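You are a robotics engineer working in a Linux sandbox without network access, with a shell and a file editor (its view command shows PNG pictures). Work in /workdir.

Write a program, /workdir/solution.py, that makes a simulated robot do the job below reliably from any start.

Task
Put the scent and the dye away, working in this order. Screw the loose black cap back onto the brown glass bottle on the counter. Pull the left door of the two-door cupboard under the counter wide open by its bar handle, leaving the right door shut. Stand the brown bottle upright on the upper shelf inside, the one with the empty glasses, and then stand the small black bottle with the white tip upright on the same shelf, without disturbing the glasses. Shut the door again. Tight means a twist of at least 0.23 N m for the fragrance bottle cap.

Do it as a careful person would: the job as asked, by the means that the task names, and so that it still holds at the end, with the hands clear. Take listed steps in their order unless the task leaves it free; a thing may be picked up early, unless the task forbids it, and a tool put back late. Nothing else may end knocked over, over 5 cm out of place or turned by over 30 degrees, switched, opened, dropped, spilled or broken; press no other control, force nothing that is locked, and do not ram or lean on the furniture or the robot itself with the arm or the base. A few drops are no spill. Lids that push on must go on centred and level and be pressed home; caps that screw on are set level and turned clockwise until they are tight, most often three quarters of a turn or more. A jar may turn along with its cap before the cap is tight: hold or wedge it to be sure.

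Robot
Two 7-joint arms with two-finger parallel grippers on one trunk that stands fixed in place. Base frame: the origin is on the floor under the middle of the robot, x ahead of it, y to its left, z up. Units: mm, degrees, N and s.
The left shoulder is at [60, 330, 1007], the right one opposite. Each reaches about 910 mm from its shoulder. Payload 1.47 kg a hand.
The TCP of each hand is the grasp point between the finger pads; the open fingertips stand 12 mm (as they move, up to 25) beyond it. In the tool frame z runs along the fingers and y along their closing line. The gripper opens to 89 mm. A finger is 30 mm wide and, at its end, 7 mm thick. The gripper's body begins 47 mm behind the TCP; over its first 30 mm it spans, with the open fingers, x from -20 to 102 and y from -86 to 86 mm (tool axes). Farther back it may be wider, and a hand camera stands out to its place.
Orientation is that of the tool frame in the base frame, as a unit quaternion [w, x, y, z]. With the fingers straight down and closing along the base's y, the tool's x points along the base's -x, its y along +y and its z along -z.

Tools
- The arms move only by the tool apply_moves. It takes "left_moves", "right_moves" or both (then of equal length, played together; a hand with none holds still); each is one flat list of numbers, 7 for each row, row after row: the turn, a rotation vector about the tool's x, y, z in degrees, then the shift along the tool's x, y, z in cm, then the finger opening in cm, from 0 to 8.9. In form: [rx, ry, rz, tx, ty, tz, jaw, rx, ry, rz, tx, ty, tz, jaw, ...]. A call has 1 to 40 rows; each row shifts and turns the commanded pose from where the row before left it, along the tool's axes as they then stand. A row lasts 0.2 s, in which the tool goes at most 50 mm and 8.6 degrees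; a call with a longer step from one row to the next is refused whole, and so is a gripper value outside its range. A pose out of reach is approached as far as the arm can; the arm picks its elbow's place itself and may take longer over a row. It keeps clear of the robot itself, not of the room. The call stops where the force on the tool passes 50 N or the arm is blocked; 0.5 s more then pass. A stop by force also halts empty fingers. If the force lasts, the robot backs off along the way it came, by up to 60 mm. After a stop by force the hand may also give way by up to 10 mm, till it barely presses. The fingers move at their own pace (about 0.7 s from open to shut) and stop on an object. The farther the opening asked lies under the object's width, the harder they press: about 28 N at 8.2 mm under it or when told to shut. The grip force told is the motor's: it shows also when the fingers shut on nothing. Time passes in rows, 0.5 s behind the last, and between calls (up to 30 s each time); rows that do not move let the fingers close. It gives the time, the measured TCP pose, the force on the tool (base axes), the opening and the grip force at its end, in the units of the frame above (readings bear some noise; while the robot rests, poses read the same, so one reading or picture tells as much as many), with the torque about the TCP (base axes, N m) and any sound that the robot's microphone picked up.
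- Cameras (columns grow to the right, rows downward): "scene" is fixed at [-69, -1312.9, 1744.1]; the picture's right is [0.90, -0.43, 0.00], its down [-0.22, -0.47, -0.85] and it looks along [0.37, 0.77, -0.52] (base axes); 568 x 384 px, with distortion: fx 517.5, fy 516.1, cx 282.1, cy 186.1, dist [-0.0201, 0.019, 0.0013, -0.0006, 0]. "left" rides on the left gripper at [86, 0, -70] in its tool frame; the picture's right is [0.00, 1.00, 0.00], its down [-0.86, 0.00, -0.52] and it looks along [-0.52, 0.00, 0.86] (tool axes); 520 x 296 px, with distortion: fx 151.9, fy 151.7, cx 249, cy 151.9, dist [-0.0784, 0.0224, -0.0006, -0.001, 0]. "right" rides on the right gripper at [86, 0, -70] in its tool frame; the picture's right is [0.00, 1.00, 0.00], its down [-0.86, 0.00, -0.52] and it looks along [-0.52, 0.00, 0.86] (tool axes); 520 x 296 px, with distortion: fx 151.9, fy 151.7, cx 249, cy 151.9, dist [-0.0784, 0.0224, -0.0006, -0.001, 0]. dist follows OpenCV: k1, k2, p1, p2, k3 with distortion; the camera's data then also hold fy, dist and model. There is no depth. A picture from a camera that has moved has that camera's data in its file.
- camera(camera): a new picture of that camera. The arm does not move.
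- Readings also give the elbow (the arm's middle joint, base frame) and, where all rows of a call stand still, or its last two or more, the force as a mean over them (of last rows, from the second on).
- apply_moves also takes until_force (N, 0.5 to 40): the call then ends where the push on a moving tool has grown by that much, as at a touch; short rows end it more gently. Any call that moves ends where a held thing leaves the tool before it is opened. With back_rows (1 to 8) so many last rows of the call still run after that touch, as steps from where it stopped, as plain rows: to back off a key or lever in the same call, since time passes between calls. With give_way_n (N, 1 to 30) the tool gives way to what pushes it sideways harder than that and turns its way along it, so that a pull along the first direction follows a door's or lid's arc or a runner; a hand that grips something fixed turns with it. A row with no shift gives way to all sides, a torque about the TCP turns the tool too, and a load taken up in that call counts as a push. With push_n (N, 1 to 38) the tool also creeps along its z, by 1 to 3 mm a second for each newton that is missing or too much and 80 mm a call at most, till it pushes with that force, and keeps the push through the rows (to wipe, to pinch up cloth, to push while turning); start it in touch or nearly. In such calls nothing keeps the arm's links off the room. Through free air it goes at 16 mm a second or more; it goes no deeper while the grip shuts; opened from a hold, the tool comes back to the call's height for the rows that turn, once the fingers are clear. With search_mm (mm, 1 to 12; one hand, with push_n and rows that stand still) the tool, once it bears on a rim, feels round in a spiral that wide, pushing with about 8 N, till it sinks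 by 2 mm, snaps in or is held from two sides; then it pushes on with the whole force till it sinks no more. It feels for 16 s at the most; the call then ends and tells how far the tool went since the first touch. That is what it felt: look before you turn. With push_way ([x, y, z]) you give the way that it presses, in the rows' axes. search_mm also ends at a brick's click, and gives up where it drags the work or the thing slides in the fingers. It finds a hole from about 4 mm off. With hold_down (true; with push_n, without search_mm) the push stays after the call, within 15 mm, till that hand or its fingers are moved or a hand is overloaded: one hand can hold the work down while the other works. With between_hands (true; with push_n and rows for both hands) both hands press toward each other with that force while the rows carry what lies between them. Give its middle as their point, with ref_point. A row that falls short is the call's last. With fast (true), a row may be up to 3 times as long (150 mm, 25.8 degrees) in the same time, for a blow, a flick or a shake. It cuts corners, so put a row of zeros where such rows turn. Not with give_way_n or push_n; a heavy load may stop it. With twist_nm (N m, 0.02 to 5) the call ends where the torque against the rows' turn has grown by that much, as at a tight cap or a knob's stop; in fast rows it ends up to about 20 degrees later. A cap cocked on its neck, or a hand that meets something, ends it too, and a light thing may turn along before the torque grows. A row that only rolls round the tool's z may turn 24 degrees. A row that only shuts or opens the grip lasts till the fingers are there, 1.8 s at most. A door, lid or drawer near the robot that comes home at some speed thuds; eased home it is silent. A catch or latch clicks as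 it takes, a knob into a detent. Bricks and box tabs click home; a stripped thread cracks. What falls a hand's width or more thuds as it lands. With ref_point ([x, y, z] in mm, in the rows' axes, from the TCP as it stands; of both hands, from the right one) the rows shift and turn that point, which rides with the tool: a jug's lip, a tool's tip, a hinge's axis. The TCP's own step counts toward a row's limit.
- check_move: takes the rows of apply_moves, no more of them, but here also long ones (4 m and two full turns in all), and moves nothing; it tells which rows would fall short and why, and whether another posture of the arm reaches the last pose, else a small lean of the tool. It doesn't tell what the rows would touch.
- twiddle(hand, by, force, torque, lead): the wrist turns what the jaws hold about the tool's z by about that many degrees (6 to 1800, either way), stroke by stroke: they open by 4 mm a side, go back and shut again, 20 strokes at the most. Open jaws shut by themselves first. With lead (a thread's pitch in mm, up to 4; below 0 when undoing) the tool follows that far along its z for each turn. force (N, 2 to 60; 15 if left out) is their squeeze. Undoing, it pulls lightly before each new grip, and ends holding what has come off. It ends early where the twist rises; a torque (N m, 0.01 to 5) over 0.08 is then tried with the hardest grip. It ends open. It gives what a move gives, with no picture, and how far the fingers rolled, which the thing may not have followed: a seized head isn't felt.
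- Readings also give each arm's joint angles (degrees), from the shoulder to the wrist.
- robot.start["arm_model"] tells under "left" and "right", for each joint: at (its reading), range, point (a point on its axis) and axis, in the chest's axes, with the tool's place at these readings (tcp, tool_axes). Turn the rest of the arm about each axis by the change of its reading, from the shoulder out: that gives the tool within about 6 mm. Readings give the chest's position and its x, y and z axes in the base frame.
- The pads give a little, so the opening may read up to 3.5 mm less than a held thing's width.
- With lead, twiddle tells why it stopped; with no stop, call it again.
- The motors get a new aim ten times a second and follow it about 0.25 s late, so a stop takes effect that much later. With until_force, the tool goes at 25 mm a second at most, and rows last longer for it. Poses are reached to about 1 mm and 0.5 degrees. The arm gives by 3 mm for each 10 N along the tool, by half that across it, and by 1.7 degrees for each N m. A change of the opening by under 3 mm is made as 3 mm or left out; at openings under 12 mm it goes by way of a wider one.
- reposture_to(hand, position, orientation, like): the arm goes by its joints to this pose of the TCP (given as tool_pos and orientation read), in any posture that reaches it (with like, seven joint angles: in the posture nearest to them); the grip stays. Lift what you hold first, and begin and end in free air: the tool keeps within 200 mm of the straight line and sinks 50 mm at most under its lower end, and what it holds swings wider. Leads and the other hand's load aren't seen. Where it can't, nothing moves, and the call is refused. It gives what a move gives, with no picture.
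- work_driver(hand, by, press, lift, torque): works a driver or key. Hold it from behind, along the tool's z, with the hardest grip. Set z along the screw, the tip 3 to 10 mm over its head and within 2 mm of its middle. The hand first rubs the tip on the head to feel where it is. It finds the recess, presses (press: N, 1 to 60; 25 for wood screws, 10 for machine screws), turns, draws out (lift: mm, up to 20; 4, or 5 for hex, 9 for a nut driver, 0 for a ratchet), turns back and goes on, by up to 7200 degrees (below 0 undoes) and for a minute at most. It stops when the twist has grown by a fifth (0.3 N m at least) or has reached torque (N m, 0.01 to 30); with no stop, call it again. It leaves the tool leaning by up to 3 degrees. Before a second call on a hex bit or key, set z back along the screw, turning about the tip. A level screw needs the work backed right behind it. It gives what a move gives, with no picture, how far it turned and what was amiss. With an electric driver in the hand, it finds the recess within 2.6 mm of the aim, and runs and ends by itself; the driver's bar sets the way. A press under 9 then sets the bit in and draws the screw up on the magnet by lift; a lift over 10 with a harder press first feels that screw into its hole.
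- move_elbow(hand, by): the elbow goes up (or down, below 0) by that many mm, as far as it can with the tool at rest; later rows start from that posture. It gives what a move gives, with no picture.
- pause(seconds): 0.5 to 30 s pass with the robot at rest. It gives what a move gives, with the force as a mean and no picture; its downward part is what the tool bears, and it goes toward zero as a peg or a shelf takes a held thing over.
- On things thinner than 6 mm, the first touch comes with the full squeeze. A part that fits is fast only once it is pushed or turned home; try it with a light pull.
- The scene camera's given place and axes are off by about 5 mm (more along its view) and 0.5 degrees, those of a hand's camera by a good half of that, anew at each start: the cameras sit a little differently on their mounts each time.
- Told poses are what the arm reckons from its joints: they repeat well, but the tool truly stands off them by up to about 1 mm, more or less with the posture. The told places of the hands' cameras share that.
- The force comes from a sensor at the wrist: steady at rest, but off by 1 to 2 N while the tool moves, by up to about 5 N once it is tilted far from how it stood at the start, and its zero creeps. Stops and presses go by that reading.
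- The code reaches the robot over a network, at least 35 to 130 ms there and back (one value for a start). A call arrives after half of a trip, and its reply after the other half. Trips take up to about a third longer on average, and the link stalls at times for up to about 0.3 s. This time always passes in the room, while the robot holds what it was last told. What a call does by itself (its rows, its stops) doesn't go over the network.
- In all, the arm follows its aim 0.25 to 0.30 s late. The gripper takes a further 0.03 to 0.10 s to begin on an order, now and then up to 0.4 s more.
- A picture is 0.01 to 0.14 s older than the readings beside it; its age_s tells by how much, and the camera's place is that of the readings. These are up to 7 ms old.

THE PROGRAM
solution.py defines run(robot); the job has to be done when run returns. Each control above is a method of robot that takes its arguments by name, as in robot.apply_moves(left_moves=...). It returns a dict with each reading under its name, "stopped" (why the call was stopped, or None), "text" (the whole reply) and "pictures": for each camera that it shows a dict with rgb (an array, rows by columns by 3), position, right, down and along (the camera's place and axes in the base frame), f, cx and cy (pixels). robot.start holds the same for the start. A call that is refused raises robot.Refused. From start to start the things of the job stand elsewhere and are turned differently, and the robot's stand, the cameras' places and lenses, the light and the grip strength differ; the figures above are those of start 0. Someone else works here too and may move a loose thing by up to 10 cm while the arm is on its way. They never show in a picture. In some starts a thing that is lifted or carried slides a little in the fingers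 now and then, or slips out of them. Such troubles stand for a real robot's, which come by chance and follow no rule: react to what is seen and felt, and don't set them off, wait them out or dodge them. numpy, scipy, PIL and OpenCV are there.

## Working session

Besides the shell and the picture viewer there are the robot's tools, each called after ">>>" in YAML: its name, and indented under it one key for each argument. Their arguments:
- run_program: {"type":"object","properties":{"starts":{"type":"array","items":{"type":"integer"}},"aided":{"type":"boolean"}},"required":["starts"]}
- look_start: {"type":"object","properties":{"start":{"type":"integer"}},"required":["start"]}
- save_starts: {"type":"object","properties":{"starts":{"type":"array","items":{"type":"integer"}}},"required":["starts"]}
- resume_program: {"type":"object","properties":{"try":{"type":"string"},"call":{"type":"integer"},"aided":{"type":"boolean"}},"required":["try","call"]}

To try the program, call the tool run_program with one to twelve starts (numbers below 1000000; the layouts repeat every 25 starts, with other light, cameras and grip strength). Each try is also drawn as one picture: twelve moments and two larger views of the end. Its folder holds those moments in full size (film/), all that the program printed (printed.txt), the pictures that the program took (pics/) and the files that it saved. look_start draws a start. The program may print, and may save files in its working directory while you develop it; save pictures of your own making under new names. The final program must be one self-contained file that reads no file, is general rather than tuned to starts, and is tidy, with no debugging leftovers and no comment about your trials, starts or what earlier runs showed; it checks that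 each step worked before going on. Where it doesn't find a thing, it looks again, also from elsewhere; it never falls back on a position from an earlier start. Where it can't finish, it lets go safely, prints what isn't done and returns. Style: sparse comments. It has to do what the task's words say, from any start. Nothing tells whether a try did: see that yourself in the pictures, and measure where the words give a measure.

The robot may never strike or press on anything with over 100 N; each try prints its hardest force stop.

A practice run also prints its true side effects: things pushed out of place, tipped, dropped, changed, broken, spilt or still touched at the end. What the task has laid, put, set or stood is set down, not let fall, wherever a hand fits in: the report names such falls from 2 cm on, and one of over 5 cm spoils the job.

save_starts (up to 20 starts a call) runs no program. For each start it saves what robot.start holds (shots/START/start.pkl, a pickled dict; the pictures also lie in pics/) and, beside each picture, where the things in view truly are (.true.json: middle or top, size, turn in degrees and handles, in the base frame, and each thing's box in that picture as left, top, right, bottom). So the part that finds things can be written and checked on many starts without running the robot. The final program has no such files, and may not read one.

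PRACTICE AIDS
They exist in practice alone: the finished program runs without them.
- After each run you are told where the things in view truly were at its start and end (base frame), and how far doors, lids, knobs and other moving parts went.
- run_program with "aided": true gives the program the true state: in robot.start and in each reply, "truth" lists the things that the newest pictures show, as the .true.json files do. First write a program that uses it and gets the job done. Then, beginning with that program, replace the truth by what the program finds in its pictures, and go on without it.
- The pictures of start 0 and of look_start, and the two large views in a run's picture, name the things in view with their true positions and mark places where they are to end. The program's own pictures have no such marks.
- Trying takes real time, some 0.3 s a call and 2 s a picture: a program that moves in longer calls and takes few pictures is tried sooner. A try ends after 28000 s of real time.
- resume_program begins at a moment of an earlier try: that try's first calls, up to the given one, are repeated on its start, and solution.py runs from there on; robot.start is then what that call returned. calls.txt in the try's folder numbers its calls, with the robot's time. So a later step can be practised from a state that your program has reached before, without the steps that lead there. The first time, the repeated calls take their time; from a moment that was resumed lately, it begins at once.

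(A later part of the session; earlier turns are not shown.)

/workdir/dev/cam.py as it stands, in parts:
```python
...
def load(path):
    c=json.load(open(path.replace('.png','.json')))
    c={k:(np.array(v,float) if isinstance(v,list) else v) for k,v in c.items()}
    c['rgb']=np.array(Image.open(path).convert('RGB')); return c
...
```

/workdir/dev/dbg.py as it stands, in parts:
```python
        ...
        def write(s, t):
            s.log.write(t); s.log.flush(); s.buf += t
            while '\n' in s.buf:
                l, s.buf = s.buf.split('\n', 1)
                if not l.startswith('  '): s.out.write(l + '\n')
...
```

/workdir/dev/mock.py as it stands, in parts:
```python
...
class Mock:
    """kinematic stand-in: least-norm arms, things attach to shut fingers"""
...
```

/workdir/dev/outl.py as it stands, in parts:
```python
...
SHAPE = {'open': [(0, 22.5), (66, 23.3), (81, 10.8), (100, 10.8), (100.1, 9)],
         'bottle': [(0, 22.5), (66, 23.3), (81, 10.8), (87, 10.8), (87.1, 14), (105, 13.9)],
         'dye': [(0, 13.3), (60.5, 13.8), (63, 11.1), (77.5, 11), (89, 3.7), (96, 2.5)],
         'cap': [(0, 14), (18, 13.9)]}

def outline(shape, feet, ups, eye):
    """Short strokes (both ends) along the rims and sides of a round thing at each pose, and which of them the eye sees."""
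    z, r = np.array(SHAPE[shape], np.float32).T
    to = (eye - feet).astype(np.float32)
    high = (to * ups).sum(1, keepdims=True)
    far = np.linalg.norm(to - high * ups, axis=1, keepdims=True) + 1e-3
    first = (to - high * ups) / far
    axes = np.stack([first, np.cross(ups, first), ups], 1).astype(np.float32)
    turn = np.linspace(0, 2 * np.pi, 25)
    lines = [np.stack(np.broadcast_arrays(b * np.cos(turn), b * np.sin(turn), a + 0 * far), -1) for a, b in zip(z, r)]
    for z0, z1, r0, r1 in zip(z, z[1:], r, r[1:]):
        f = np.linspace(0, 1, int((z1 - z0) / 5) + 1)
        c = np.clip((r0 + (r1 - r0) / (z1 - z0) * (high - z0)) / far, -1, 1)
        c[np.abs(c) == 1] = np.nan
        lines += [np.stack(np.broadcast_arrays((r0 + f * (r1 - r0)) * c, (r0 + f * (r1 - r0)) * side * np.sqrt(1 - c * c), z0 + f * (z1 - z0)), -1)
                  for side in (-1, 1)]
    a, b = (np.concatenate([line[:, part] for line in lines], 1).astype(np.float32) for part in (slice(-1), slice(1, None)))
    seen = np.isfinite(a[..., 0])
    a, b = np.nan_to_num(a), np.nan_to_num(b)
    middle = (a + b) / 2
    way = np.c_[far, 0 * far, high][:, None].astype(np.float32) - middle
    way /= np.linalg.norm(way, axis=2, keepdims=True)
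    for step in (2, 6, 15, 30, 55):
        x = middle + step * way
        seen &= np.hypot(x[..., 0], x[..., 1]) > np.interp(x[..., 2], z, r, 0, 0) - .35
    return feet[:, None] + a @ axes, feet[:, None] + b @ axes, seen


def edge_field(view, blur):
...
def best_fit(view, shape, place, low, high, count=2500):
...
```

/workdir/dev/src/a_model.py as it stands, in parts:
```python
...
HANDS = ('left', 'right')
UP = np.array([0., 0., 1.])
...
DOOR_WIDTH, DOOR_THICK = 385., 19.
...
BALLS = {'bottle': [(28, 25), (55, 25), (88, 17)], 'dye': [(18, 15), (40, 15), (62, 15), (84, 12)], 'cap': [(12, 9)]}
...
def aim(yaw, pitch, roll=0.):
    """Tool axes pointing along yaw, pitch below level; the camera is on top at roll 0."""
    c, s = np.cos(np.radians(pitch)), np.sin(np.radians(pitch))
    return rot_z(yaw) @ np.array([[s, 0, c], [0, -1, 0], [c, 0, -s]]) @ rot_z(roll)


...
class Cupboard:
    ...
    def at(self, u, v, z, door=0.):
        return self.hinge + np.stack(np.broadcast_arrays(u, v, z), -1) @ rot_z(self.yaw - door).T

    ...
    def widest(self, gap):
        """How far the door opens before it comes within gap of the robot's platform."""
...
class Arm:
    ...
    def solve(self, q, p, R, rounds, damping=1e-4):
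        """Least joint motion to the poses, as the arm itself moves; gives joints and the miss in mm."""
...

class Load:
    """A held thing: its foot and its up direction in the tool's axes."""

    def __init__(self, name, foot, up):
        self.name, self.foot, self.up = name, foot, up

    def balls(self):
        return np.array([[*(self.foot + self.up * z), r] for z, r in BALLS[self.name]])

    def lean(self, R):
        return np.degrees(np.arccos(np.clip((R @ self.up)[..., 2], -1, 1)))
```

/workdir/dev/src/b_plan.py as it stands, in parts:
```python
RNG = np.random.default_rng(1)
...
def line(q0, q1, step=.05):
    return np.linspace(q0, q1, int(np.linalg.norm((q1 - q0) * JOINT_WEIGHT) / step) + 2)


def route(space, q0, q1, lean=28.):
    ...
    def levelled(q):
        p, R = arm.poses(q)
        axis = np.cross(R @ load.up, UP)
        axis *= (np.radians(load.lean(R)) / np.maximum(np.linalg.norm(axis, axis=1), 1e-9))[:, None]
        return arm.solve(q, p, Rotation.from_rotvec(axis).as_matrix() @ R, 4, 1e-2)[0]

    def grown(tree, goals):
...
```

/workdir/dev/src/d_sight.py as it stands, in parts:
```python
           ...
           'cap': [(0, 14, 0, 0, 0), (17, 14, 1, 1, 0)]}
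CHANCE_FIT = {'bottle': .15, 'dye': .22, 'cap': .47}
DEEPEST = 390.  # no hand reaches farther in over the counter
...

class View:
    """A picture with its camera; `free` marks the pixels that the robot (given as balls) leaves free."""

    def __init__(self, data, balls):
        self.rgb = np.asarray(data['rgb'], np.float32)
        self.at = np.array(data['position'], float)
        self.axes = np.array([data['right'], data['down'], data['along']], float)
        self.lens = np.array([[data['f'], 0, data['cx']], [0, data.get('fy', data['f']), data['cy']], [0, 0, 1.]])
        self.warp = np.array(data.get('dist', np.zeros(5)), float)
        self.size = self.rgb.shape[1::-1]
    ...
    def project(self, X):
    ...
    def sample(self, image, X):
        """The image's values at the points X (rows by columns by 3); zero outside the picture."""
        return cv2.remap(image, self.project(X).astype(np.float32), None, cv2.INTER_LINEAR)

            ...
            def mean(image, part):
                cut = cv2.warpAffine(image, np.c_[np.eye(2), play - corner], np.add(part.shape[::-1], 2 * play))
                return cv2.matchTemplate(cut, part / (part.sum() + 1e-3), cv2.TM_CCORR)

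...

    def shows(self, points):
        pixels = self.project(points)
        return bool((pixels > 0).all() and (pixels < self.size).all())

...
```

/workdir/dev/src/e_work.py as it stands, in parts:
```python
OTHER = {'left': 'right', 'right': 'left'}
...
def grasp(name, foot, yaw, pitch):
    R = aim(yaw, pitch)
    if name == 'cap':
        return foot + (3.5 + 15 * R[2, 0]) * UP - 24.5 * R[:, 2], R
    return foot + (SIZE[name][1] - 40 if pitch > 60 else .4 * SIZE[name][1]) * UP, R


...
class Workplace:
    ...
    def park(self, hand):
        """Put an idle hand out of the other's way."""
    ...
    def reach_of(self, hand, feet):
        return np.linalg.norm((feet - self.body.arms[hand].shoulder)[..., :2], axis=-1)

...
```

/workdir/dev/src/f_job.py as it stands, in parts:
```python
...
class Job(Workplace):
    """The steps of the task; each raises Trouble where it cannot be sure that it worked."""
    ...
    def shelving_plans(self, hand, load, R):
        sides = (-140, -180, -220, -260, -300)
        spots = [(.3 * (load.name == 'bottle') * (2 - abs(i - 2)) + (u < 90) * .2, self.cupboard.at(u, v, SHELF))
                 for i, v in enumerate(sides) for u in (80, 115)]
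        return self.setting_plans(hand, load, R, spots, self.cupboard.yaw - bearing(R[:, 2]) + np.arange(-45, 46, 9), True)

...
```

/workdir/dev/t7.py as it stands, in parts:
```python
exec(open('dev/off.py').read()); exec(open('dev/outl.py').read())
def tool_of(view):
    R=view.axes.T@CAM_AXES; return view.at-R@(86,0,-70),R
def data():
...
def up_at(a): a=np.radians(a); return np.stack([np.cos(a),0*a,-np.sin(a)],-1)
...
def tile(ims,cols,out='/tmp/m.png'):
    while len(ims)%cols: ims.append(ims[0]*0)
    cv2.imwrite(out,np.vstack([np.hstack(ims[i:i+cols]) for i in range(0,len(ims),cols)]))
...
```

```bash
cd /workdir; cat dev/mock.py; echo ------; cat dev/e15.py; ls runs | tail -30
```

```text
exec(open('dev/off.py').read())
import types, traceback, os
class Refused(Exception): pass
class Mock:
    """kinematic stand-in: least-norm arms, things attach to shut fingers"""
    Refused=Refused
    def __init__(s,start,jitter=0):
        s.d,s.cup,s.th,s.arms=layout(start); s.start=s.d
        rng=np.random.default_rng(start+1000*jitter)
        if jitter:
            for n in s.th:
                for k in range(50):
                    f=s.th[n]+np.r_[rng.uniform(-1,1,2)*80,0]
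                    if s.cup.bears(f,22) and all(np.linalg.norm(f-g)>62 for m,g in s.th.items() if m!=n) and s.cup.local(f)[0]<340: s.th[n]=f; break
        s.q={h:np.radians(s.d[h+'_joint angles']) for h in HANDS}; s.w={h:89. for h in HANDS}; s.held={h:None for h in HANDS}
        s.t=0; s.n=0; s.door=0; s.pics=0; s.notes=[]; s.capped=False; s.rep=0; s.maxdoor=0; s.gap=(99,0); s.lean=0
    def reply(s,stopped=None):
        r={'stopped':stopped,'text':'','time_s':round(s.t,1)}; s.n+=1
        for h in HANDS:
            (p,),(R,)=s.arms[h].poses(s.q[h]); x,y,z,w=Rotation.from_matrix(R).as_quat()
            r.update({h+'_tool_pos':p.round(1).tolist(),h+'_orientation':[w,x,y,z],h+'_joint angles':np.degrees(s.q[h]).round(1).tolist(),h+'_gripper_width':s.w[h],h+'_force':[0,0,0],h+'_wrist_torque':[0,0,getattr(s,'tq',0)],h+'_grip_force':0})
        return r
    def carry(s,h):
        (p,),(R,)=s.arms[h].poses(s.q[h])
        g=Space(s.arms[h],s.w[h],s.cup.blocks(s.door),Space(s.arms[OTHER[h]],s.w[OTHER[h]],[]).balls(s.q[OTHER[h]])).gaps(s.q[h])[0]
        s.gap=min(s.gap,(round(float(g[:2].min()),1),s.n,int(g[:2].argmin())))
        if s.held[h] and s.held[h][0]=='bar':
            s.door=(bearing((BAR_U, BAR_V)) - bearing(s.cup.local(p + 6 * R[:, 2])) + 90) % 360 - 90; s.maxdoor=max(s.maxdoor,s.door)
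        elif s.held[h]:
            s.th[s.held[h][0]]=p+R@s.held[h][1]; s.lean=max(s.lean,np.degrees(np.arccos(min(1,(R@s.held[h][2])[2]))))
    def apply_moves(s,left_moves=None,right_moves=None,until_force=None,twist_nm=None,push_n=None):
        h='left' if left_moves else 'right'; rows=np.reshape(left_moves or right_moves,(-1,7)); a=s.arms[h]
        (p,),(R,)=a.poses(s.q[h]); s.t+=.6; stop=None
        for r in rows:
            roll=not r[[0,1,3,4,5]].any()
            assert np.linalg.norm(r[3:6])<=5 and np.linalg.norm(r[:3])<=(24 if roll else 8.6) and 0<=r[6]<=8.9,r
            p=p+R@r[3:6]*10; R=R@Rotation.from_rotvec(r[:3],degrees=True).as_matrix(); s.t+=.2
            q,miss=a.solve(s.q[h],p,R,6); s.q[h]=q[0]
            if miss[0]>3: s.notes.append(f'short{s.n}')
            if r[6]==0 and not s.held[h] and s.w[h]>0:
                s.t+=.5; s.w[h]=0
                for n,f in s.th.items():
                    if np.linalg.norm((p+24*R[:,2]*(n=='cap')-f)[:2])<14 and -5<p[2]-f[2]<125:
                        s.w[h]=28. if p[2]-f[2]>105 else 2*SIZE[n][0]-1; s.held[h]=(n,R.T@(f-p),R.T@UP)
                if np.linalg.norm((p+6*R[:,2]-s.cup.at(BAR_U,BAR_V,0,s.door))[:2])<10 and p[2]<840: s.w[h]=11.6; s.held[h]=('bar',)
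            elif r[6]>0: s.held[h]=None; s.w[h]=r[6]*10
            s.carry(h)
            if until_force and s.held[h]:
                n=s.held[h][0]
                if n=='bar': hit=s.door<.3
                else:
                    f=s.th[n]; hit=f[2]<(SHELF if f[2]<700 else TOP+90 if n=='cap' and np.linalg.norm((f-s.th['bottle'])[:2])<8 else TOP)+1
                if hit: stop='force'; break
        if push_n: s.th.pop('cap'); s.held[h]=None; s.capped=True
        if twist_nm: stop='torque'; s.tq=.5
        return s.reply(stop)
    def reposture_to(s,hand,position,orientation,like):
        s.q[hand]=np.radians(like); s.t+=1.1; s.rep+=1; s.carry(hand); return s.reply()
    def pause(s,seconds): s.t+=seconds; return s.reply()
def survey(self,pictures=None):
    m=self.body.robot
    if not self.cupboard:
        V=start_views(m.d,m.arms); self.cupboard=Cupboard(*m.cup.hinge[:2],m.cup.yaw)
        self.clutter=[b for b in find_clutter(V,m.cup,layout(m.s)[2]) if distance_to(np.array(list(m.th.values()))+5*UP,[b]).min()>25]
    self.things.update({n:m.th[n].copy() for n in self.standing()})
def look(self,hand,wanted): self.body.robot.pics+=1; return True
def see(self,hand): self.body.robot.pics+=1; self.handles_seen=True; return True
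Job.survey,Job.look,Job.see_handles=survey,look,see
find_cupboard=lambda v:None
_att=Job.attempt; _app=Job.approach; _fetch=Job.fetch
def attempt(self,action,*a):
    m=self.body.robot; t=m.t; r=_att(self,action,*a); m.notes.append(f'[{m.t-t:.0f}]'); return r
def approach(self,plans,purpose):
    m=self.body.robot; t=m.t; p=_app(self,plans,purpose)
    if VERB: print(f'   {p.hand} {purpose} n{len(plans)} cost {p.cost:.1f} lead {bool(p.lead)} dt {m.t-t:.0f} tag {np.round(p.tag) if p.tag is not None else ""} q {np.degrees(p.joints[0]).round()} #{m.n}')
    if p.cost>4: m.notes.append(f'{purpose}:{p.cost:.1f}')
    return p
def fetch(self,name,merit):
    h=_fetch(self,name,merit); self.body.robot.notes.append(f'fetch-{name}-{h[0]}'); return h
Job.attempt,Job.approach,Job.fetch=attempt,approach,fetch
VERB=os.environ.get('V'); JIT=int(os.environ.get('J',0))
for st in map(int,sys.argv[1:]):
    m=Mock(st,JIT); m.s=st; t=time.time()
    import io,contextlib
    buf=io.StringIO()
    try:
        with contextlib.redirect_stdout(sys.stdout if VERB else buf): run(m)
    except Exception: traceback.print_exc()
    print(st,buf.getvalue().replace('\n',' '),f'sim {m.t:.0f} calls {m.n} rep {m.rep} pics {m.pics} door {m.maxdoor:.0f} gap {m.gap} lean {m.lean:.0f} cpu {time.time()-t:.0f}',*m.notes[:22],flush=True)
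------

def run(robot):
    global VERBOSE
    VERBOSE = False
    b = resumed(robot)
    h = max(HANDS, key=lambda h: (18 < b.width(h) < 50) * b.now[h + '_grip_force'])
    b.jaw[h] = 0.
    last = [None]; data = []
    key = 'fragrance bottle cap' if b.pose(h)[1][2, 2] < -.9 else 'dye bottle' if b.width(h) < 35 else 'lemon fragrance bottle'
    def tr():
        r = robot.camera(camera=h); n = b.now
        p, R = b.pose(h)
        T = {t['name']: t for t in r.get('truth', [])}
        data.append(dict(pic=r['pictures'][h], p=p, R=R, w=b.width(h), key=key, truth=T)); pickle.dump(data, open('held.pkl', 'wb'))
        t = T.get(key)
        if t:
            x = R.T @ (np.array(t['centre']) - p)
            if last[0] is None or np.linalg.norm(x - last[0]) > 1.5 or n[h+'_grip_force'] < 24:
                print('t', n["time_s"], 'w', n[h+'_gripper_width'], n[h+'_grip_force'], 'tcp', p, 'in tool', x, t.get('tilt'), t.get('foot_top_z'), n['stopped'])
            last[0] = x
    tr()
    b.shift(h, 30 * UP, 15); tr()
    p, R = b.pose(h)
    for k in range(26):
        z = 0 if k < 3 else 90
        d = np.array([-60, -110, 0]) * (1 if k % 2 else .6)
        b.move(h, [(p + d + (0, 0, z), R), (p + (0, 0, z), R), (p + d + (0, 0, z), R)], 30); tr()
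        if b.width(h) < 15: break
012_start4
013_start4
015_start1
015_start4
016_start1
016_start4
017_start1
018_start1
019_start11
019_start2
019_start3
019_start7
019_start8
019_start9
020_start11
020_start2
020_start3
020_start7
020_start8
020_start9
021_start7
022_start8
023_start7
024_start8
025_start7
026_start8
027_start8
028_start8
029_start7
030_start8
```

```bash
cd /workdir; cat dev/off.py; cat > dev/t10.py <<'EOF'
__name__='x'; exec(open('dev/t7.py').read())
D=data(); CH,PR,K=map(float,sys.argv[1:4]); ref=None; E=[]
for shape,k,v,c,a,mid in D:
    p,R=tool_of(v); t0=time.time()
    if k.endswith('/0') and k!='028/0':
        a0=a; u0=up_at(a); f0=c-mid*u0; s0=up_at(np.array(a0+90))
        bias,sc0,sh=best_fit(v,shape,lambda x:(p+(f0+x)@R.T,np.tile(R@u0,(len(x),1)),0),[-6]*3,[6]*3,500)
        print('ref',k,bias,round(sc0,1),round(sh,2),round(time.time()-t0,2)); continue
    def pose(x):
        u=up_at(a0+K*x[:,1]+x[:,3])
        return f0+(80-x[:,:1])*u0+x[:,1:2]*s0+x[:,2:3]*(0,1,0)-80*u,u
    def place(x):
        f,u=pose(x)
        return p+(f+bias)@R.T,u@R.T,(x[:,3]/PR)**2
    x,s,sh=best_fit(v,shape,place,[-4,-14,-.7,-4],[48,34,.7,4],1500)
    f,u=pose(x[None]); e=f[0]+mid*u[0]-c; te=a0+K*x[1]+x[3]-a; E.append((np.linalg.norm(e),te))
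    if np.linalg.norm(e)>5 or abs(te)>4 or len(sys.argv)>4: print(k,'x',x,'err',e,'tilt err %.1f'%te,'score %.1f %.2f'%(s,sh),'%.1fs'%(time.time()-t0))
print(CH,PR,K,np.abs(E).mean(0),np.abs(E).max(0))
EOF
export OMP_NUM_THREADS=1 OPENBLAS_NUM_THREADS=1; (python3 dev/t10.py .5 4 1 > /tmp/a.txt &  python3 dev/t10.py .3 4 1 > /tmp/b.txt; wait); cat /tmp/a.txt /tmp/b.txt
```

```text
import pickle, json, time, sys, glob
for f in sorted(glob.glob('dev/src/[a-z]_*.py')): exec(open(f).read())
np.set_printoptions(precision=1,suppress=True,linewidth=200)
def layout(s):
    d=pickle.load(open(f'shots/{s}/start.pkl','rb')); T={}
    for c in ['scene','right','left']:
        for t in json.load(open(f'shots/{s}/pics/000_{c}.true.json'))['things']: T.setdefault(t['name'],t)
    door=T['left wax counter cupboard door']; piv=np.array(door['pivot']); h=np.array(door['handles'][0])
    yaw=round((bearing(h-piv)-bearing([BAR_U,BAR_V])+180)%360-180)
    cup=Cupboard(piv[0],piv[1],yaw)
    th={'bottle':np.r_[T['lemon fragrance bottle']['centre'][:2],TOP],'dye':np.r_[T['dye bottle']['centre'][:2],TOP],'cap':cup.at(87,-399,TOP)}
    arms={h:Arm(d['arm_model'][h],np.array(d['chest position'])) for h in HANDS}
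    return d,cup,th,arms

def start_views(d,arms):
    balls=np.vstack([Space(arms[h],d[h+'_gripper_width'],[]).balls(np.radians(d[h+'_joint angles'])) for h in HANDS])
    for h in HANDS:
        p,R=arms[h].poses(np.radians(d[h+'_joint angles'])); balls=np.vstack([balls]+[[*(p[0]+R[0]@(0,y,-64)),24] for y in range(-40,41,10)])
    return [View(d['pictures'][c],balls) for c in ('scene','left','right')]

from PIL import Image
CAM_AXES=np.array([[0,1,0],[-.856,0,-.517],[-.517,0,.856]])
def runview(path,jaw=76):
    d=json.load(open(path+'.json')); d['rgb']=np.array(Image.open(path+'.png').convert('RGB'))
    if 'scene' in path: return View(d,[])
    A=np.array([d['right'],d['down'],d['along']]); R=A.T@CAM_AXES; p=np.array(d['position'])-R@(86,0,-70)
    own=np.vstack([np.array(PALM)+(0,0,0,3),finger_balls(jaw),[(0,y,-64,24) for y in range(-40,41,10)]])
    return View(d,np.c_[p+own[:,:3]@R.T,own[:,3]])
ref 030/0 [ 2.4 -2.5 -2.5] 12.4 0.62 0.53
030/19 x [27.2 22.3  0.1  0.2] err [-10.5  -0.2   9.8] tilt err 2.5 score 7.9 0.38 0.6s
030/21 x [33.8 25.8 -0.   0.5] err [-14.2   0.   12.9] tilt err 4.3 score 7.1 0.35 0.6s
030/23 x [35.6 26.1  0.1  0.3] err [-15.3  -0.7  13.8] tilt err 4.4 score 7.4 0.36 0.6s
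030/25 x [34.5 25.9 -0.2 -0. ] err [-15.2  -0.3  12.5] tilt err 3.9 score 7.0 0.34 0.4s
030/27 x [36.4 26.3 -0.2  0.3] err [-16.8  -0.   14.5] tilt err 4.6 score 7.0 0.34 0.5s
ref 025/0 [ 1.8  1.9 -3.6] 16.3 0.62 0.42
ref 026/0 [ 0.7 -2.4 -0.9] 11.6 0.51 0.43
0.5 4.0 1.0 [2.8 1. ] [22.2  4.6]
ref 030/0 [ 2.7 -2.4 -2.8] 11.9 0.61 0.52
030/19 x [25.5 21.6 -0.1  0. ] err [-9.2 -0.3  8.8] tilt err 1.6 score 7.7 0.37 0.6s
030/21 x [31.8 26.1  0.   0.3] err [-13.    0.1  11.4] tilt err 4.4 score 7.0 0.35 0.6s
030/23 x [28.9 25.2  0.5  0. ] err [-10.5  -0.3   9.5] tilt err 3.2 score 7.4 0.36 0.6s
030/25 x [28.1 24.9  0.6 -0.1] err [-10.5   0.5   8.5] tilt err 2.8 score 7.0 0.34 0.5s
030/27 x [29.2 25.2  0.5  0.4] err [-11.3   0.7  10.1] tilt err 3.5 score 7.1 0.34 0.5s
ref 025/0 [ 1.9  2.  -3.8] 17.5 0.62 0.36
ref 026/0 [ 0.6 -2.5 -0.9] 11.9 0.52 0.44
0.3 4.0 1.0 [2.5 1. ] [17.2  4.4]
```

```bash
cd /workdir; export OMP_NUM_THREADS=1 OPENBLAS_NUM_THREADS=1; python3 dev/t10.py .3 4 1 v | cut -c1-110
```

```text
ref 030/0 [ 2.7 -2.4 -2.8] 11.9 0.61 0.75
030/1 x [ 1.  -0.2 -0.1  0.3] err [-0.7 -0.7  0.9] tilt err 0.2 score 11.9 0.62 1.0s
030/2 x [ 0.6 -0.1 -0.2  0.3] err [-1.  -0.3  0.7] tilt err -0.9 score 12.1 0.63 0.6s
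030/3 x [ 4.1  9.3  0.6 -1.1] err [-0.9  0.2 -0.2] tilt err 0.2 score 10.2 0.46 0.8s
030/4 x [ 4.2  9.5  0.6 -0.6] err [0.2 0.2 0.1] tilt err 0.9 score 10.4 0.47 0.6s
030/5 x [ 4.6  9.5  0.6 -0.5] err [-1.1  0.2  0.4] tilt err 1.0 score 11.0 0.50 0.7s
030/6 x [ 3.3 10.3  0.7 -0.4] err [ 1.3  0.9 -0.6] tilt err -0.2 score 10.3 0.45 0.6s
030/7 x [ 4.3 10.5  0.5 -0.5] err [ 1.   0.2 -0.4] tilt err 0.1 score 10.4 0.46 0.6s
030/8 x [ 2.8 10.2  0.6 -1.2] err [ 0.7  0.3 -1.3] tilt err -1.0 score 10.3 0.45 0.6s
030/9 x [ 5.4 13.3  0.5 -0.7] err [ 0.6  0.2 -0.3] tilt err -0.4 score 10.3 0.46 0.6s
030/10 x [ 5.9 13.3  0.5 -0.6] err [ 0.8  0.5 -0.3] tilt err -0.3 score 10.7 0.48 0.6s
030/11 x [ 5.7 13.2  0.6 -0.4] err [ 0.4  0.7 -0.2] tilt err -0.3 score 10.5 0.47 0.6s
030/12 x [ 5.6 13.2  0.5 -0.2] err [ 0.8  0.1 -0.9] tilt err -0.1 score 10.8 0.48 0.6s
030/13 x [ 6.8 13.6  0.5 -0.6] err [-0.8 -2.2  0.5] tilt err -0.0 score 10.3 0.46 0.7s
030/14 x [ 8.7 16.9  0.7  0.2] err [0.9 0.7 0.2] tilt err 0.1 score 10.4 0.45 0.6s
030/15 x [10.6 17.6  0.3 -0.6] err [-1.2 -0.   0.8] tilt err -0.1 score 9.4 0.42 0.6s
030/16 x [11.2 17.8  0.3  0.3] err [-1.6 -0.5  1. ] tilt err 1.2 score 9.9 0.44 0.8s
030/17 x [ 9.6 17.1  0.6  0.3] err [ 0.1  0.8 -0. ] tilt err 0.4 score 9.8 0.43 0.5s
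030/18 x [ 8.6 17.   0.6  0.8] err [ 1.2  0.2 -0.1] tilt err 0.8 score 10.2 0.44 0.6s
030/19 x [25.5 21.6 -0.1  0. ] err [-9.2 -0.3  8.8] tilt err 1.6 score 7.7 0.37 0.6s
030/20 x [17.6 24.   0.5 -0.3] err [-2.4  0.2  2. ] tilt err 1.7 score 9.6 0.43 0.6s
030/21 x [31.8 26.1  0.   0.3] err [-13.    0.1  11.4] tilt err 4.4 score 7.0 0.35 0.5s
030/22 x [16.8 23.5  0.5 -0.6] err [-2.8  0.   1.6] tilt err 0.9 score 9.7 0.44 0.6s
030/23 x [28.9 25.2  0.5  0. ] err [-10.5  -0.3   9.5] tilt err 3.2 score 7.4 0.36 0.6s
030/24 x [15.7 23.2  0.6 -0.4] err [-1.3  0.4  1.5] tilt err 0.8 score 9.8 0.44 0.6s
030/25 x [28.1 24.9  0.6 -0.1] err [-10.5   0.5   8.5] tilt err 2.8 score 7.0 0.34 0.6s
030/26 x [15.3 22.9  0.5 -0.5] err [-1.  -0.2  1.1] tilt err -0.6 score 9.6 0.43 0.6s
030/27 x [29.2 25.2  0.5  0.4] err [-11.3   0.7  10.1] tilt err 3.5 score 7.1 0.34 0.6s
ref 025/0 [ 1.9  2.  -3.8] 17.5 0.62 0.4
025/1 x [ 0.1  0.1  0.1 -1. ] err [-0.3  0.1 -0.5] tilt err -0.9 score 17.8 0.62 0.5s
025/2 x [ 0.5  0.4  0.1 -1.1] err [-0.8  0.1 -0.5] tilt err -0.7 score 17.7 0.62 0.5s
025/3 x [ 3.4  4.1  0.1 -1.1] err [-0.9  0.6 -0.4] tilt err -0.0 score 18.7 0.68 0.5s
025/4 x [ 2.7  4.2 -0.1 -1.4] err [-0.2 -0.2  0.1] tilt err -0.2 score 18.2 0.66 0.5s
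025/5 x [ 3.1  4.  -0.1 -0.8] err [-0.3 -0.2  0.6] tilt err 0.2 score 18.9 0.68 0.5s
025/6 x [ 3.4  3.9  0.1 -0.4] err [-0.5 -0.   0.9] tilt err 0.5 score 18.8 0.69 0.5s
025/7 x [ 3.3  4.1  0.2 -1. ] err [-0.5  0.1  0.6] tilt err 0.1 score 18.2 0.66 0.5s
025/8 x [13.8 11.4 -0.4  0.7] err [-1.4 -0.3  1.3] tilt err 3.2 score 16.1 0.59 0.6s
025/9 x [19.7 15.1  0.1 -0.4] err [0.3 0.7 0.1] tilt err 0.7 score 15.8 0.57 0.6s
025/10 x [26.2 17.6  0.1  0.1] err [-0.8 -0.4  1.5] tilt err 1.7 score 13.7 0.50 0.6s
025/11 x [27.4 18.8  0.2 -0.8] err [-0.1  0.7  1. ] tilt err 1.9 score 12.7 0.47 0.6s
025/12 x [29.4 18.6  0.2 -1.7] err [-2.3  0.7  1.7] tilt err 0.9 score 12.9 0.48 0.6s
025/13 x [31.8 20.1  0.1 -2. ] err [-1.2  0.9  1. ] tilt err 1.1 score 13.6 0.51 0.5s
ref 026/0 [ 0.6 -2.5 -0.9] 11.9 0.52 0.44
026/1 x [-0.3  0.1  0.1 -0.4] err [ 0.   0.1 -0.4] tilt err -0.3 score 11.7 0.50 0.6s
026/2 x [ 1.1  0.6  0.4 -1.1] err [-1.3  0.4  0.1] tilt err -0.5 score 12.0 0.53 0.5s
026/3 x [ 1.  -0.4  0.7  0.5] err [-0.4  0.7  1. ] tilt err 0.1 score 11.0 0.48 0.6s
026/4 x [ 0.9 -0.5  0.5  0.4] err [-0.3  0.5  0.9] tilt err -0.1 score 11.1 0.49 0.6s
026/5 x [ 1.7 -0.4  0.3  1.6] err [-0.5  0.3  1.9] tilt err 1.2 score 10.7 0.48 0.5s
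026/6 x [ 1.6 -0.4  0.3  1.4] err [-0.5  0.3  1.7] tilt err 1.0 score 11.4 0.50 0.6s
026/7 x [ 0.9  0.4  0.6 -0.3] err [-0.9  0.6  0.3] tilt err 0.1 score 11.0 0.48 0.6s
026/8 x [ 5.3  1.9  0.6 -1.5] err [-1.9  0.2  1.2] tilt err -0.7 score 10.4 0.48 0.6s
026/9 x [ 2.7  1.   0.2 -1.3] err [ 0.4 -0.2 -0.3] tilt err -1.3 score 10.6 0.47 0.6s
026/10 x [ 6.8  1.6 -0.2 -0.9] err [-1.2  0.1  0.6] tilt err -0.3 score 11.1 0.52 0.5s
026/11 x [ 9.4  1.3 -0.3  0.2] err [-0.4 -0.6  0.7] tilt err 0.6 score 10.3 0.50 0.6s
026/12 x [12.5  2.3 -0.1  1. ] err [-1.  -0.1  1.5] tilt err 1.4 score 10.7 0.49 0.6s
026/13 x [11.1  2.7 -0.5 -1.6] err [-1.1 -0.5 -0.5] tilt err -0.9 score 10.6 0.50 0.6s
026/14 x [14.3  3.9 -0.1  0.4] err [-0.1  0.1  0.7] tilt err 0.3 score 11.5 0.52 0.6s
026/15 x [20.5 10.6  0.6 -1.2] err [ 0.   0.7 -1.2] tilt err -1.6 score 9.6 0.39 0.6s
026/16 x [20.6 10.8  0.5 -1.9] err [-0.3  0.6 -1.5] tilt err -2.1 score 9.2 0.38 0.6s
026/17 x [23.7 14.   0.1  3.6] err [ 1.2 -0.1  0.1] tilt err 2.5 score 8.7 0.33 0.6s
026/18 x [25.4 15.1  0.1  1.1] err [-0.6 -0.1  0.4] tilt err 1.2 score 8.0 0.30 0.6s
026/19 x [25.9 15.5  0.   0.2] err [-1.5 -0.2  0.3] tilt err 0.8 score 7.9 0.30 0.6s
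026/20 x [28.8 18.1  0.4  2.9] err [ 1.4  0.2 -0.7] tilt err 2.0 score 9.1 0.35 0.6s
026/21 x [28.5 17.7  0.5  3.9] err [ 2.2  0.3 -0.6] tilt err 2.5 score 9.6 0.37 0.6s
026/22 x [29.4 18.4  0.6  2.3] err [ 0.2  0.6 -0.6] tilt err 0.7 score 8.9 0.34 0.6s
026/23 x [31.9 19.4  0.2  2.5] err [ 3.8 -0.3 -2.3] tilt err 0.9 score 9.7 0.38 0.7s
028/0 x [35.7  0.9  0.4  1.8] err [-2.8  0.8  1.9] tilt err 0.2 score 10.5 0.54 0.6s
028/1 x [35.7  0.7  0.5  2. ] err [-2.6  0.9  2. ] tilt err 0.2 score 10.9 0.56 0.5s
0.3 4.0 1.0 [2.5 1. ] [17.2  4.4]
```

```bash
cd /workdir; cat > dev/t11.py <<'EOF'
import sys
args=sys.argv[1:]; sys.argv=sys.argv[:1]
exec(open('dev/mock.py').read())
for st in map(int,args):
    m=Mock(st); m.s=st; j=Job(m); j.cupboard=m.cup; j.door=min(m.cup.widest(8),88)
    out=[]
    for hand in sorted(HANDS, key=lambda hand: j.reach_of(hand, j.cupboard.at(0, -DOOR_WIDTH, 0))):
        j.park(OTHER[hand]); row=[]
        for pitch in (12,20,28,36,44,52,60,68,76):
            p,R=grasp('bottle',np.zeros(3),0,min(pitch,59.9)); R=aim(0,pitch)
            plans=j.shelving_plans(hand,Load('bottle',-R.T@p,R.T@UP),R)
            row.append('%4.1f'%plans[0].cost if plans else '  - ')
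        out.append(hand[0]+' '+' '.join(row))
        if any('-' not in r for r in row): break
    print(st,m.cup.hinge[:2].round(),m.cup.yaw,'door',j.door,' | '.join(out),flush=True)
EOF
export OMP_NUM_THREADS=1 OPENBLAS_NUM_THREADS=1; (python3 dev/t11.py 0 1 2 3 4 5 6 7 8 9 10 11 12 > /tmp/a.txt &  python3 dev/t11.py 13 14 15 16 17 18 19 20 21 22 23 24 > /tmp/b.txt; wait); cat /tmp/a.txt /tmp/b.txt
```

```text
0 [573. 129.] 0 door 88 r  3.3  3.0  2.4  2.3  1.6  2.0   -    -    - 
1 [623. 179.] 0 door 88 r  2.8  2.1  1.7  1.8  1.7  2.0   -    -    - 
2 [573. 229.] 0 door 88 r  3.4  2.8  2.2  1.9  1.8  2.4   -    -    - 
3 [623. 279.] 0 door 88 r  2.8  2.5  2.5  2.8  2.2  2.4   -    -    - 
4 [573. 229.] 0 door 88 r  3.6  2.9  2.5  1.9  1.8  2.3   -    -    - 
5 [455. 568.] 45 door 88 l  1.8  1.4  1.3  1.4  1.8  2.5   -    -    - 
6 [623. 179.] 0 door 88 r  2.9  2.6  2.2  1.9  1.7  2.0   -    -    - 
7 [523. 179.] 0 door 67.0 r  4.6  3.8  3.3  3.0  2.9  2.7   -    -    - 
8 [623. 129.] 0 door 88 r  2.8  2.5  2.1  1.5  1.5  2.1   -    -    - 
9 [573. 229.] 0 door 88 r  3.4  2.8  2.3  2.2  2.3  2.7   -    -    - 
10 [523. 279.] 0 door 67.0 r  4.1  3.2  3.0  2.7  2.5  2.6   -    -    - 
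11 [573. 129.] 0 door 88 r  2.9  2.2  1.9  2.1  1.6  2.3   -    -    - 
12 [623. 179.] 0 door 88 r  2.6  1.9  2.1  2.2  2.2  2.5   -    -    - 
13 [523. 179.] 0 door 67.0 r  4.6  3.9  3.1  2.9  2.6  2.7   -    -    - 
14 [623. 179.] 0 door 88 r  2.8  2.1  1.9  1.8  1.7  1.8   -    -    - 
15 [623. 179.] 0 door 88 r  2.1  1.8  2.0  2.3  2.2  2.4   -    -    - 
16 [623. 229.] 0 door 88 r  2.9  2.6  2.6  2.2  1.8  2.3   -    -    - 
17 [ 638. -384.] -45 door 88 r  3.7  3.1  2.7  3.2  2.7  2.5   -    -    - 
18 [623. 229.] 0 door 88 r  2.8  2.6  2.3  2.0  1.8  2.3   -    -    - 
19 [673. 229.] 0 door 88 r  2.7  2.4  2.6  2.4  2.5  2.6   -    -    - 
20 [623. 179.] 0 door 88 r  2.9  2.4  2.0  1.8  1.6  2.0   -    -    - 
21 [573. 329.] 0 door 88 r  4.0  2.8  2.7  2.9  2.7  2.9   -    -    - 
22 [573. 129.] 0 door 88 r  3.4  3.1  2.5  1.8  1.7  2.0   -    -    - 
23 [523. 279.] 0 door 67.0 r  4.0  3.5  3.0  2.7  2.5  2.6   -    -    - 
24 [623. 179.] 0 door 88 r  3.0  2.7  2.2  1.8  1.6  2.0   -    -    - 
```

```bash
cd /workdir; cp -r dev/src dev/src_v1; python3 - <<'EOF'
import re
p='dev/src/a_model.py'; s=open(p).read()
old=s[s.index('class Load:'):]
new='''class Load:
    """A held thing: its foot and its up direction in the tool's axes, now and as it was gripped."""

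    def __init__(self, name, foot, up):
        self.name, self.foot, self.up = name, foot, up
        self.gripped, self.seen_off = (foot, up), np.zeros(3)

    def balls(self):
        return np.array([[*(self.foot + self.up * z), r] for z, r in BALLS[self.name]])

    def lean(self, R):
        return np.degrees(np.arccos(np.clip((R @ self.up)[..., 2], -1, 1)))

    def levelled(self, R, share=1.):
        """The tool's axes R, turned to hold the thing upright."""
        axis = np.cross(R @ self.up, UP)
        axis *= (share * np.radians(self.lean(R)) / np.maximum(np.linalg.norm(axis, axis=-1), 1e-9))[..., None]
        return Rotation.from_rotvec(axis).as_matrix() @ R

    def slid(self, slips):
        """Feet and up directions after slips: the top goes down, toward the hand and across, and tilts with that."""
        down, back, across, tilt = slips.T[..., None]
        foot, up = self.gripped
        toward, angle = np.cross((0, 1, 0), up), np.radians(back + tilt)
        ups = np.cos(angle) * up + np.sin(angle) * toward
        return foot + (80 - down) * up + back * toward + across * (0, 1, 0) - 80 * ups, ups
'''
s=s.replace(old,new); open(p,'w').write(s)

p='dev/src/b_plan.py'; s=open(p).read()
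s=s.replace('''        p, R = arm.poses(q)
        axis = np.cross(R @ load.up, UP)
        axis *= (np.radians(load.lean(R)) / np.maximum(np.linalg.norm(axis, axis=1), 1e-9))[:, None]
        return arm.solve(q, p, Rotation.from_rotvec(axis).as_matrix() @ R, 4, 1e-2)[0]
''','''        p, R = arm.poses(q)
        return arm.solve(q, p, load.levelled(R), 4, 1e-2)[0]
''')
open(p,'w').write(s)

p='dev/src/d_sight.py'; s=open(p).read()
s=s.replace('''CHANCE_FIT = {''','''SHAPE = {'open bottle': [(0, 22.5), (66, 23.3), (81, 10.8), (100, 10.8), (100.1, 9)],
         'bottle': [(0, 22.5), (66, 23.3), (81, 10.8), (87, 10.8), (87.1, 14), (105, 13.9)],
         'dye': [(0, 13.3), (60.5, 13.8), (63, 11.1), (77.5, 11), (89, 3.7), (96, 2.5)]}
CHANCE_FIT = {''')
s=s.replace('''class View:
''','''def outline(shape, feet, ups, eye):
    """Both ends of short strokes along the rims and sides of a round thing at each pose, and which the eye sees."""
    z, r = np.array(SHAPE[shape], np.float32).T
    high = ((eye - feet) * ups).sum(1, keepdims=True)
    out = eye - feet - high * ups
    far = np.linalg.norm(out, axis=1, keepdims=True) + 1e-3
    axes = np.stack([out / far, np.cross(ups, out / far), ups], 1).astype(np.float32)
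    turn = np.linspace(0, 2 * np.pi, 25)
    lines = [(radius * np.cos(turn), radius * np.sin(turn), height + 0 * far) for height, radius in zip(z, r)]
    for z0, z1, r0, r1 in zip(z, z[1:], r, r[1:]):
        f = np.linspace(0, 1, int((z1 - z0) / 5) + 1)
        cos = (r0 + (r1 - r0) / (z1 - z0) * (high - z0)) / far
        cos[np.abs(cos) >= 1] = np.nan
        radius = r0 + f * (r1 - r0)
        lines += [(radius * cos, radius * side * np.sqrt(1 - cos ** 2), z0 + f * (z1 - z0)) for side in (-1, 1)]
    lines = [np.stack(np.broadcast_arrays(*line), -1).astype(np.float32) for line in lines]
    a, b = (np.concatenate([line[:, part] for line in lines], 1) for part in (slice(-1), slice(1, None)))
    seen, a, b = np.isfinite(a[..., 0]), np.nan_to_num(a), np.nan_to_num(b)
    way = np.c_[far, 0 * far, high][:, None].astype(np.float32) - (a + b) / 2
    way /= np.linalg.norm(way, axis=2, keepdims=True)
    for step in (2, 6, 15, 30, 55):
        x = (a + b) / 2 + step * way
        seen &= np.hypot(x[..., 0], x[..., 1]) > np.interp(x[..., 2], z, r, 0, 0) - .35
    return feet[:, None] + a @ axes, feet[:, None] + b @ axes, seen


class View:
''')
s=s.replace('''    def shows(self, points):
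''','''    def edges(self, blur):
        """The direction of the brightness slope as a doubled angle, about 1 long on a clear edge."""
        light = np.log(cv2.GaussianBlur(self.rgb, (0, 0), blur) + 25)
        dx, dy = (cv2.Sobel(light, -1, *order) / 8 for order in ((1, 0), (0, 1)))
        field = np.stack([(dx * dx - dy * dy).sum(2), (2 * dx * dy).sum(2)], -1)
        return field / (np.linalg.norm(field, axis=2, keepdims=True) + (.1 / blur) ** 2)

    def fit_outline(self, shape, poses, low, high, count):
        """The numbers between low and high for which poses (feet, ups) lays an outline best on edges; and how well."""
        x = RNG.uniform(low, high, (count, len(low)))
        spread = .6 * np.subtract(high, low) / count ** (1 / 3)
        for blur, keep in ((2.2, 60), (1.5, 30), (1., 15), (.7, 10), (.7, 0)):
            a, b, seen = outline(shape, *poses(x), self.at)
            edge = self.sample(self.edges(blur), (a + b) / 2)
            dx, dy = np.moveaxis(self.project(b) - self.project(a), -1, 0)
            length = np.hypot(dx, dy) + 1e-6
            along = (((dy * dy - dx * dx) * edge[..., 0] - 2 * dx * dy * edge[..., 1]) / length * seen).sum(1)
            whole = (length * seen).sum(1) + 1e-3
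            order = np.argsort(-along / whole ** .3)
            best, share = x[order[0]], along[order[0]] / whole[order[0]]
            x = x[order[:keep]]
            x = np.vstack([x, np.clip(RNG.normal(np.repeat(x, 10, 0), spread), low, high)])
            spread *= .6
        return best, share

    def find_upright(self, shape, foot, play):
        """How far off the foot a thing is seen to stand, within play, and how clearly."""
        return self.fit_outline(shape, lambda x: (foot + x, UP + 0 * x), -np.array(play), play, 700)

    def shows(self, points):
''')
open(p,'w').write(s)
EOF
cat > dev/t10.py <<'EOF'
__name__='x'; exec(open('dev/t7.py').read().replace("; exec(open('dev/outl.py').read())",""))
D=data(); T=float(sys.argv[1]); E=[]
for shape,k,v,c,a,mid in D:
    shape={'open':'open bottle'}.get(shape,shape)
    p,R=tool_of(v); t0=time.time()
    if k.endswith('/0') and k!='028/0':
        L=Load('x',c-mid*up_at(a),up_at(a))
        off,sh=v.fit_outline(shape,lambda x:(p+(L.foot+x)@R.T,R@L.up+0*x),[-6]*3,[6]*3,700)
        print('ref',k,off,round(sh,2),round(time.time()-t0,2)); continue
    def poses(x):
        f,u=L.slid(x); return p+(f+off)@R.T,u@R.T
    x,sh=v.fit_outline(shape,poses,[-2,-14,-1,-T],[48,34,1,T],1500)
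    f,u=L.slid(x); e=f+mid*u-c; te=np.degrees(np.arctan2(-u[2],u[0]))-a; E.append((np.linalg.norm(e),te))
    if np.linalg.norm(e)>4 or abs(te)>3 or len(sys.argv)>4: print(k,'x',x,'err',e,'tilt err %.1f'%te,'%.2f'%sh,'%.1fs'%(time.time()-t0))
print(T,np.abs(E).mean(0),np.abs(E).max(0))
EOF
export OMP_NUM_THREADS=1 OPENBLAS_NUM_THREADS=1; (python3 dev/t10.py 1.5 > /tmp/a.txt &  python3 dev/t10.py 3 > /tmp/b.txt; wait); cat /tmp/a.txt /tmp/b.txt
```

```text
ref 030/0 [ 2.3 -2.5 -2.4] 0.62 0.57
030/19 x [26.  21.8  0.  -0.5] err [-9.9 -0.2  8.9] tilt err 1.3 0.37 0.6s
030/21 x [32.8 25.7  0.  -0.3] err [-14.    0.1  12.1] tilt err 3.4 0.35 0.5s
030/23 x [32.3 26.   0.1  0.2] err [-12.9  -0.7  11.5] tilt err 4.2 0.36 0.6s
030/25 x [25.8 24.6  1.   0.2] err [-8.5  0.9  7.1] tilt err 2.8 0.34 0.6s
030/27 x [27.6 25.1  0.7  0.8] err [-10.    0.9   9.2] tilt err 4.0 0.34 0.6s
ref 025/0 [ 1.8  1.9 -3.5] 0.62 0.42
ref 026/0 [ 0.8 -2.5 -1. ] 0.51 0.46
1.5 [2.3 0.8] [18.5  4.2]
ref 030/0 [ 2.3 -2.5 -2.4] 0.62 0.61
030/19 x [26.9 22.2  0.3  0.9] err [-9.8  0.1  9.7] tilt err 3.2 0.38 0.6s
030/21 x [27.4 24.9  0.7 -0. ] err [-9.8  0.8  8.9] tilt err 2.9 0.34 0.6s
030/22 x [15.6 23.7  0.8  1.9] err [-0.5  0.3  1.3] tilt err 3.6 0.38 0.7s
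030/23 x [31.7 25.6  0.   0.3] err [-12.4  -0.8  11.3] tilt err 3.9 0.36 0.5s
030/25 x [27.1 24.9  1.   0.5] err [-9.4  0.8  8. ] tilt err 3.4 0.34 0.6s
030/27 x [37.  26.5 -0.   0.6] err [-17.    0.2  14.9] tilt err 5.0 0.35 0.5s
ref 025/0 [ 1.8  1.9 -3.5] 0.62 0.42
ref 026/0 [ 0.8 -2.5 -1. ] 0.51 0.46
3.0 [2.4 1.1] [22.6  5. ]
```

```bash
cd /workdir; for r in 020_start2 020_start3 020_start8 020_start9 020_start11; do echo $r; grep -n "to set the" runs/$r/log.txt | cut -c1-120; ls runs/$r/pics | grep png | tail -8 | tr '\n' ' '; echo; done; ls runs/020_start2; cat runs/020_start2/calls.txt | tail -5
```

```text
020_start2
13:  > left to set the bottle down n293 cost 1.4 lead True tag [593. -25. 910.] q [  34.   19.  -15.  108.   86.   54. -
117:  > right to set the bottle down n156 cost 2.0 lead False tag [693.  91. 520.] q [ 53.  69. -11. 122.  11. -54.  16.
140:  > right to set the dye down n124 cost 2.3 lead False tag [693. -29. 520.] q [ 23.  71.  13. 129.  16. -68.  -9.] d
215_left.png 216_right.png 254_scene.png 255_left.png 256_right.png 294_scene.png 295_left.png 296_right.png 
020_start3
13:  > right to set the bottle down n323 cost 2.7 lead True tag [ 630. -250.  910.] q [  53.    8.  -58.  127.   96.   4
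24:  > right to set the cap down n346 cost 1.1 lead True tag [645. -90. 910.] q [ 39.  22. -21.  93.  15.  54. -26.] dev
103:  > right to set the bottle down n109 cost 1.5 lead True tag [706. -19. 520.] q [  54.   72.   10.   90. -101.   76.
117:  > right to set the dye down n27 cost 1.9 lead True tag [706.  61. 520.] q [  56.   69.    7.   91. -102.   62.  15
185_left.png 186_right.png 225_scene.png 226_left.png 227_right.png 265_scene.png 266_left.png 267_right.png 
020_start8
13:  > left to set the bottle down n231 cost 2.1 lead True tag [ 643. -126.  910.] q [  42.   35.  -17.   87.   89.   49
26:  > right to set the cap down n344 cost 0.8 lead True tag [ 689. -286.  910.] q [ 35.  26. -40.  93.  27.  57. -39.] 
113:  > right to set the bottle down n141 cost 1.7 lead True tag [710. -47. 520.] q [ -4.  72.  20. 131.  -4. -63. -29.]
141:  > right to set the dye down n118 cost 2.1 lead False tag [ 746. -167.  520.] q [ 56.  70. -11. 122.  44. -44.  22.
215_left.png 216_right.png 254_scene.png 255_left.png 256_right.png 294_scene.png 295_left.png 296_right.png 
020_start9
13:  > right to set the bottle down n333 cost 2.2 lead True tag [607. -49. 910.] q [ -20.   16.   58.  121. -106.   42. 
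98:  > right to set the bottle down n147 cost 1.9 lead True tag [658.  51. 520.] q [ 10.  71.  16. 131.  -4. -64. -23.] 
129:  > right to set the dye down n44 cost 2.8 lead False tag [693. -69. 520.] q [ 69.  70. -13. 125.  44. -45.  26.] de
106_right.png 116_right.png 119_right.png 121_right.png 150_right.png 159_scene.png 160_left.png 161_right.png 
020_start11
13:  > right to set the bottle down n326 cost 1.6 lead True tag [635. -81. 910.] q [ 80.  38. -57.  94. -18.  53.  87.] 
106:  > right to set the bottle down n120 cost 2.0 lead True tag [657.  -7. 520.] q [ -3.  79.  14. 131. -20. -74. -28.]
131:  > right to set the dye down n106 cost 2.7 lead False tag [692. -87. 520.] q [-19.  84.  22. 131. -18. -73. -40.] d
042_right.png 094_right.png 109_right.png 111_right.png 126_right.png 129_right.png 131_right.png 153_right.png 
calls.txt
film
film.png
log.txt
pics
printed.txt
solution.py
286 603.4 s apply_moves
287 605.0 s apply_moves
288 608.0 s apply_moves
289 609.4 s apply_moves
290 610.8 s apply_moves
```

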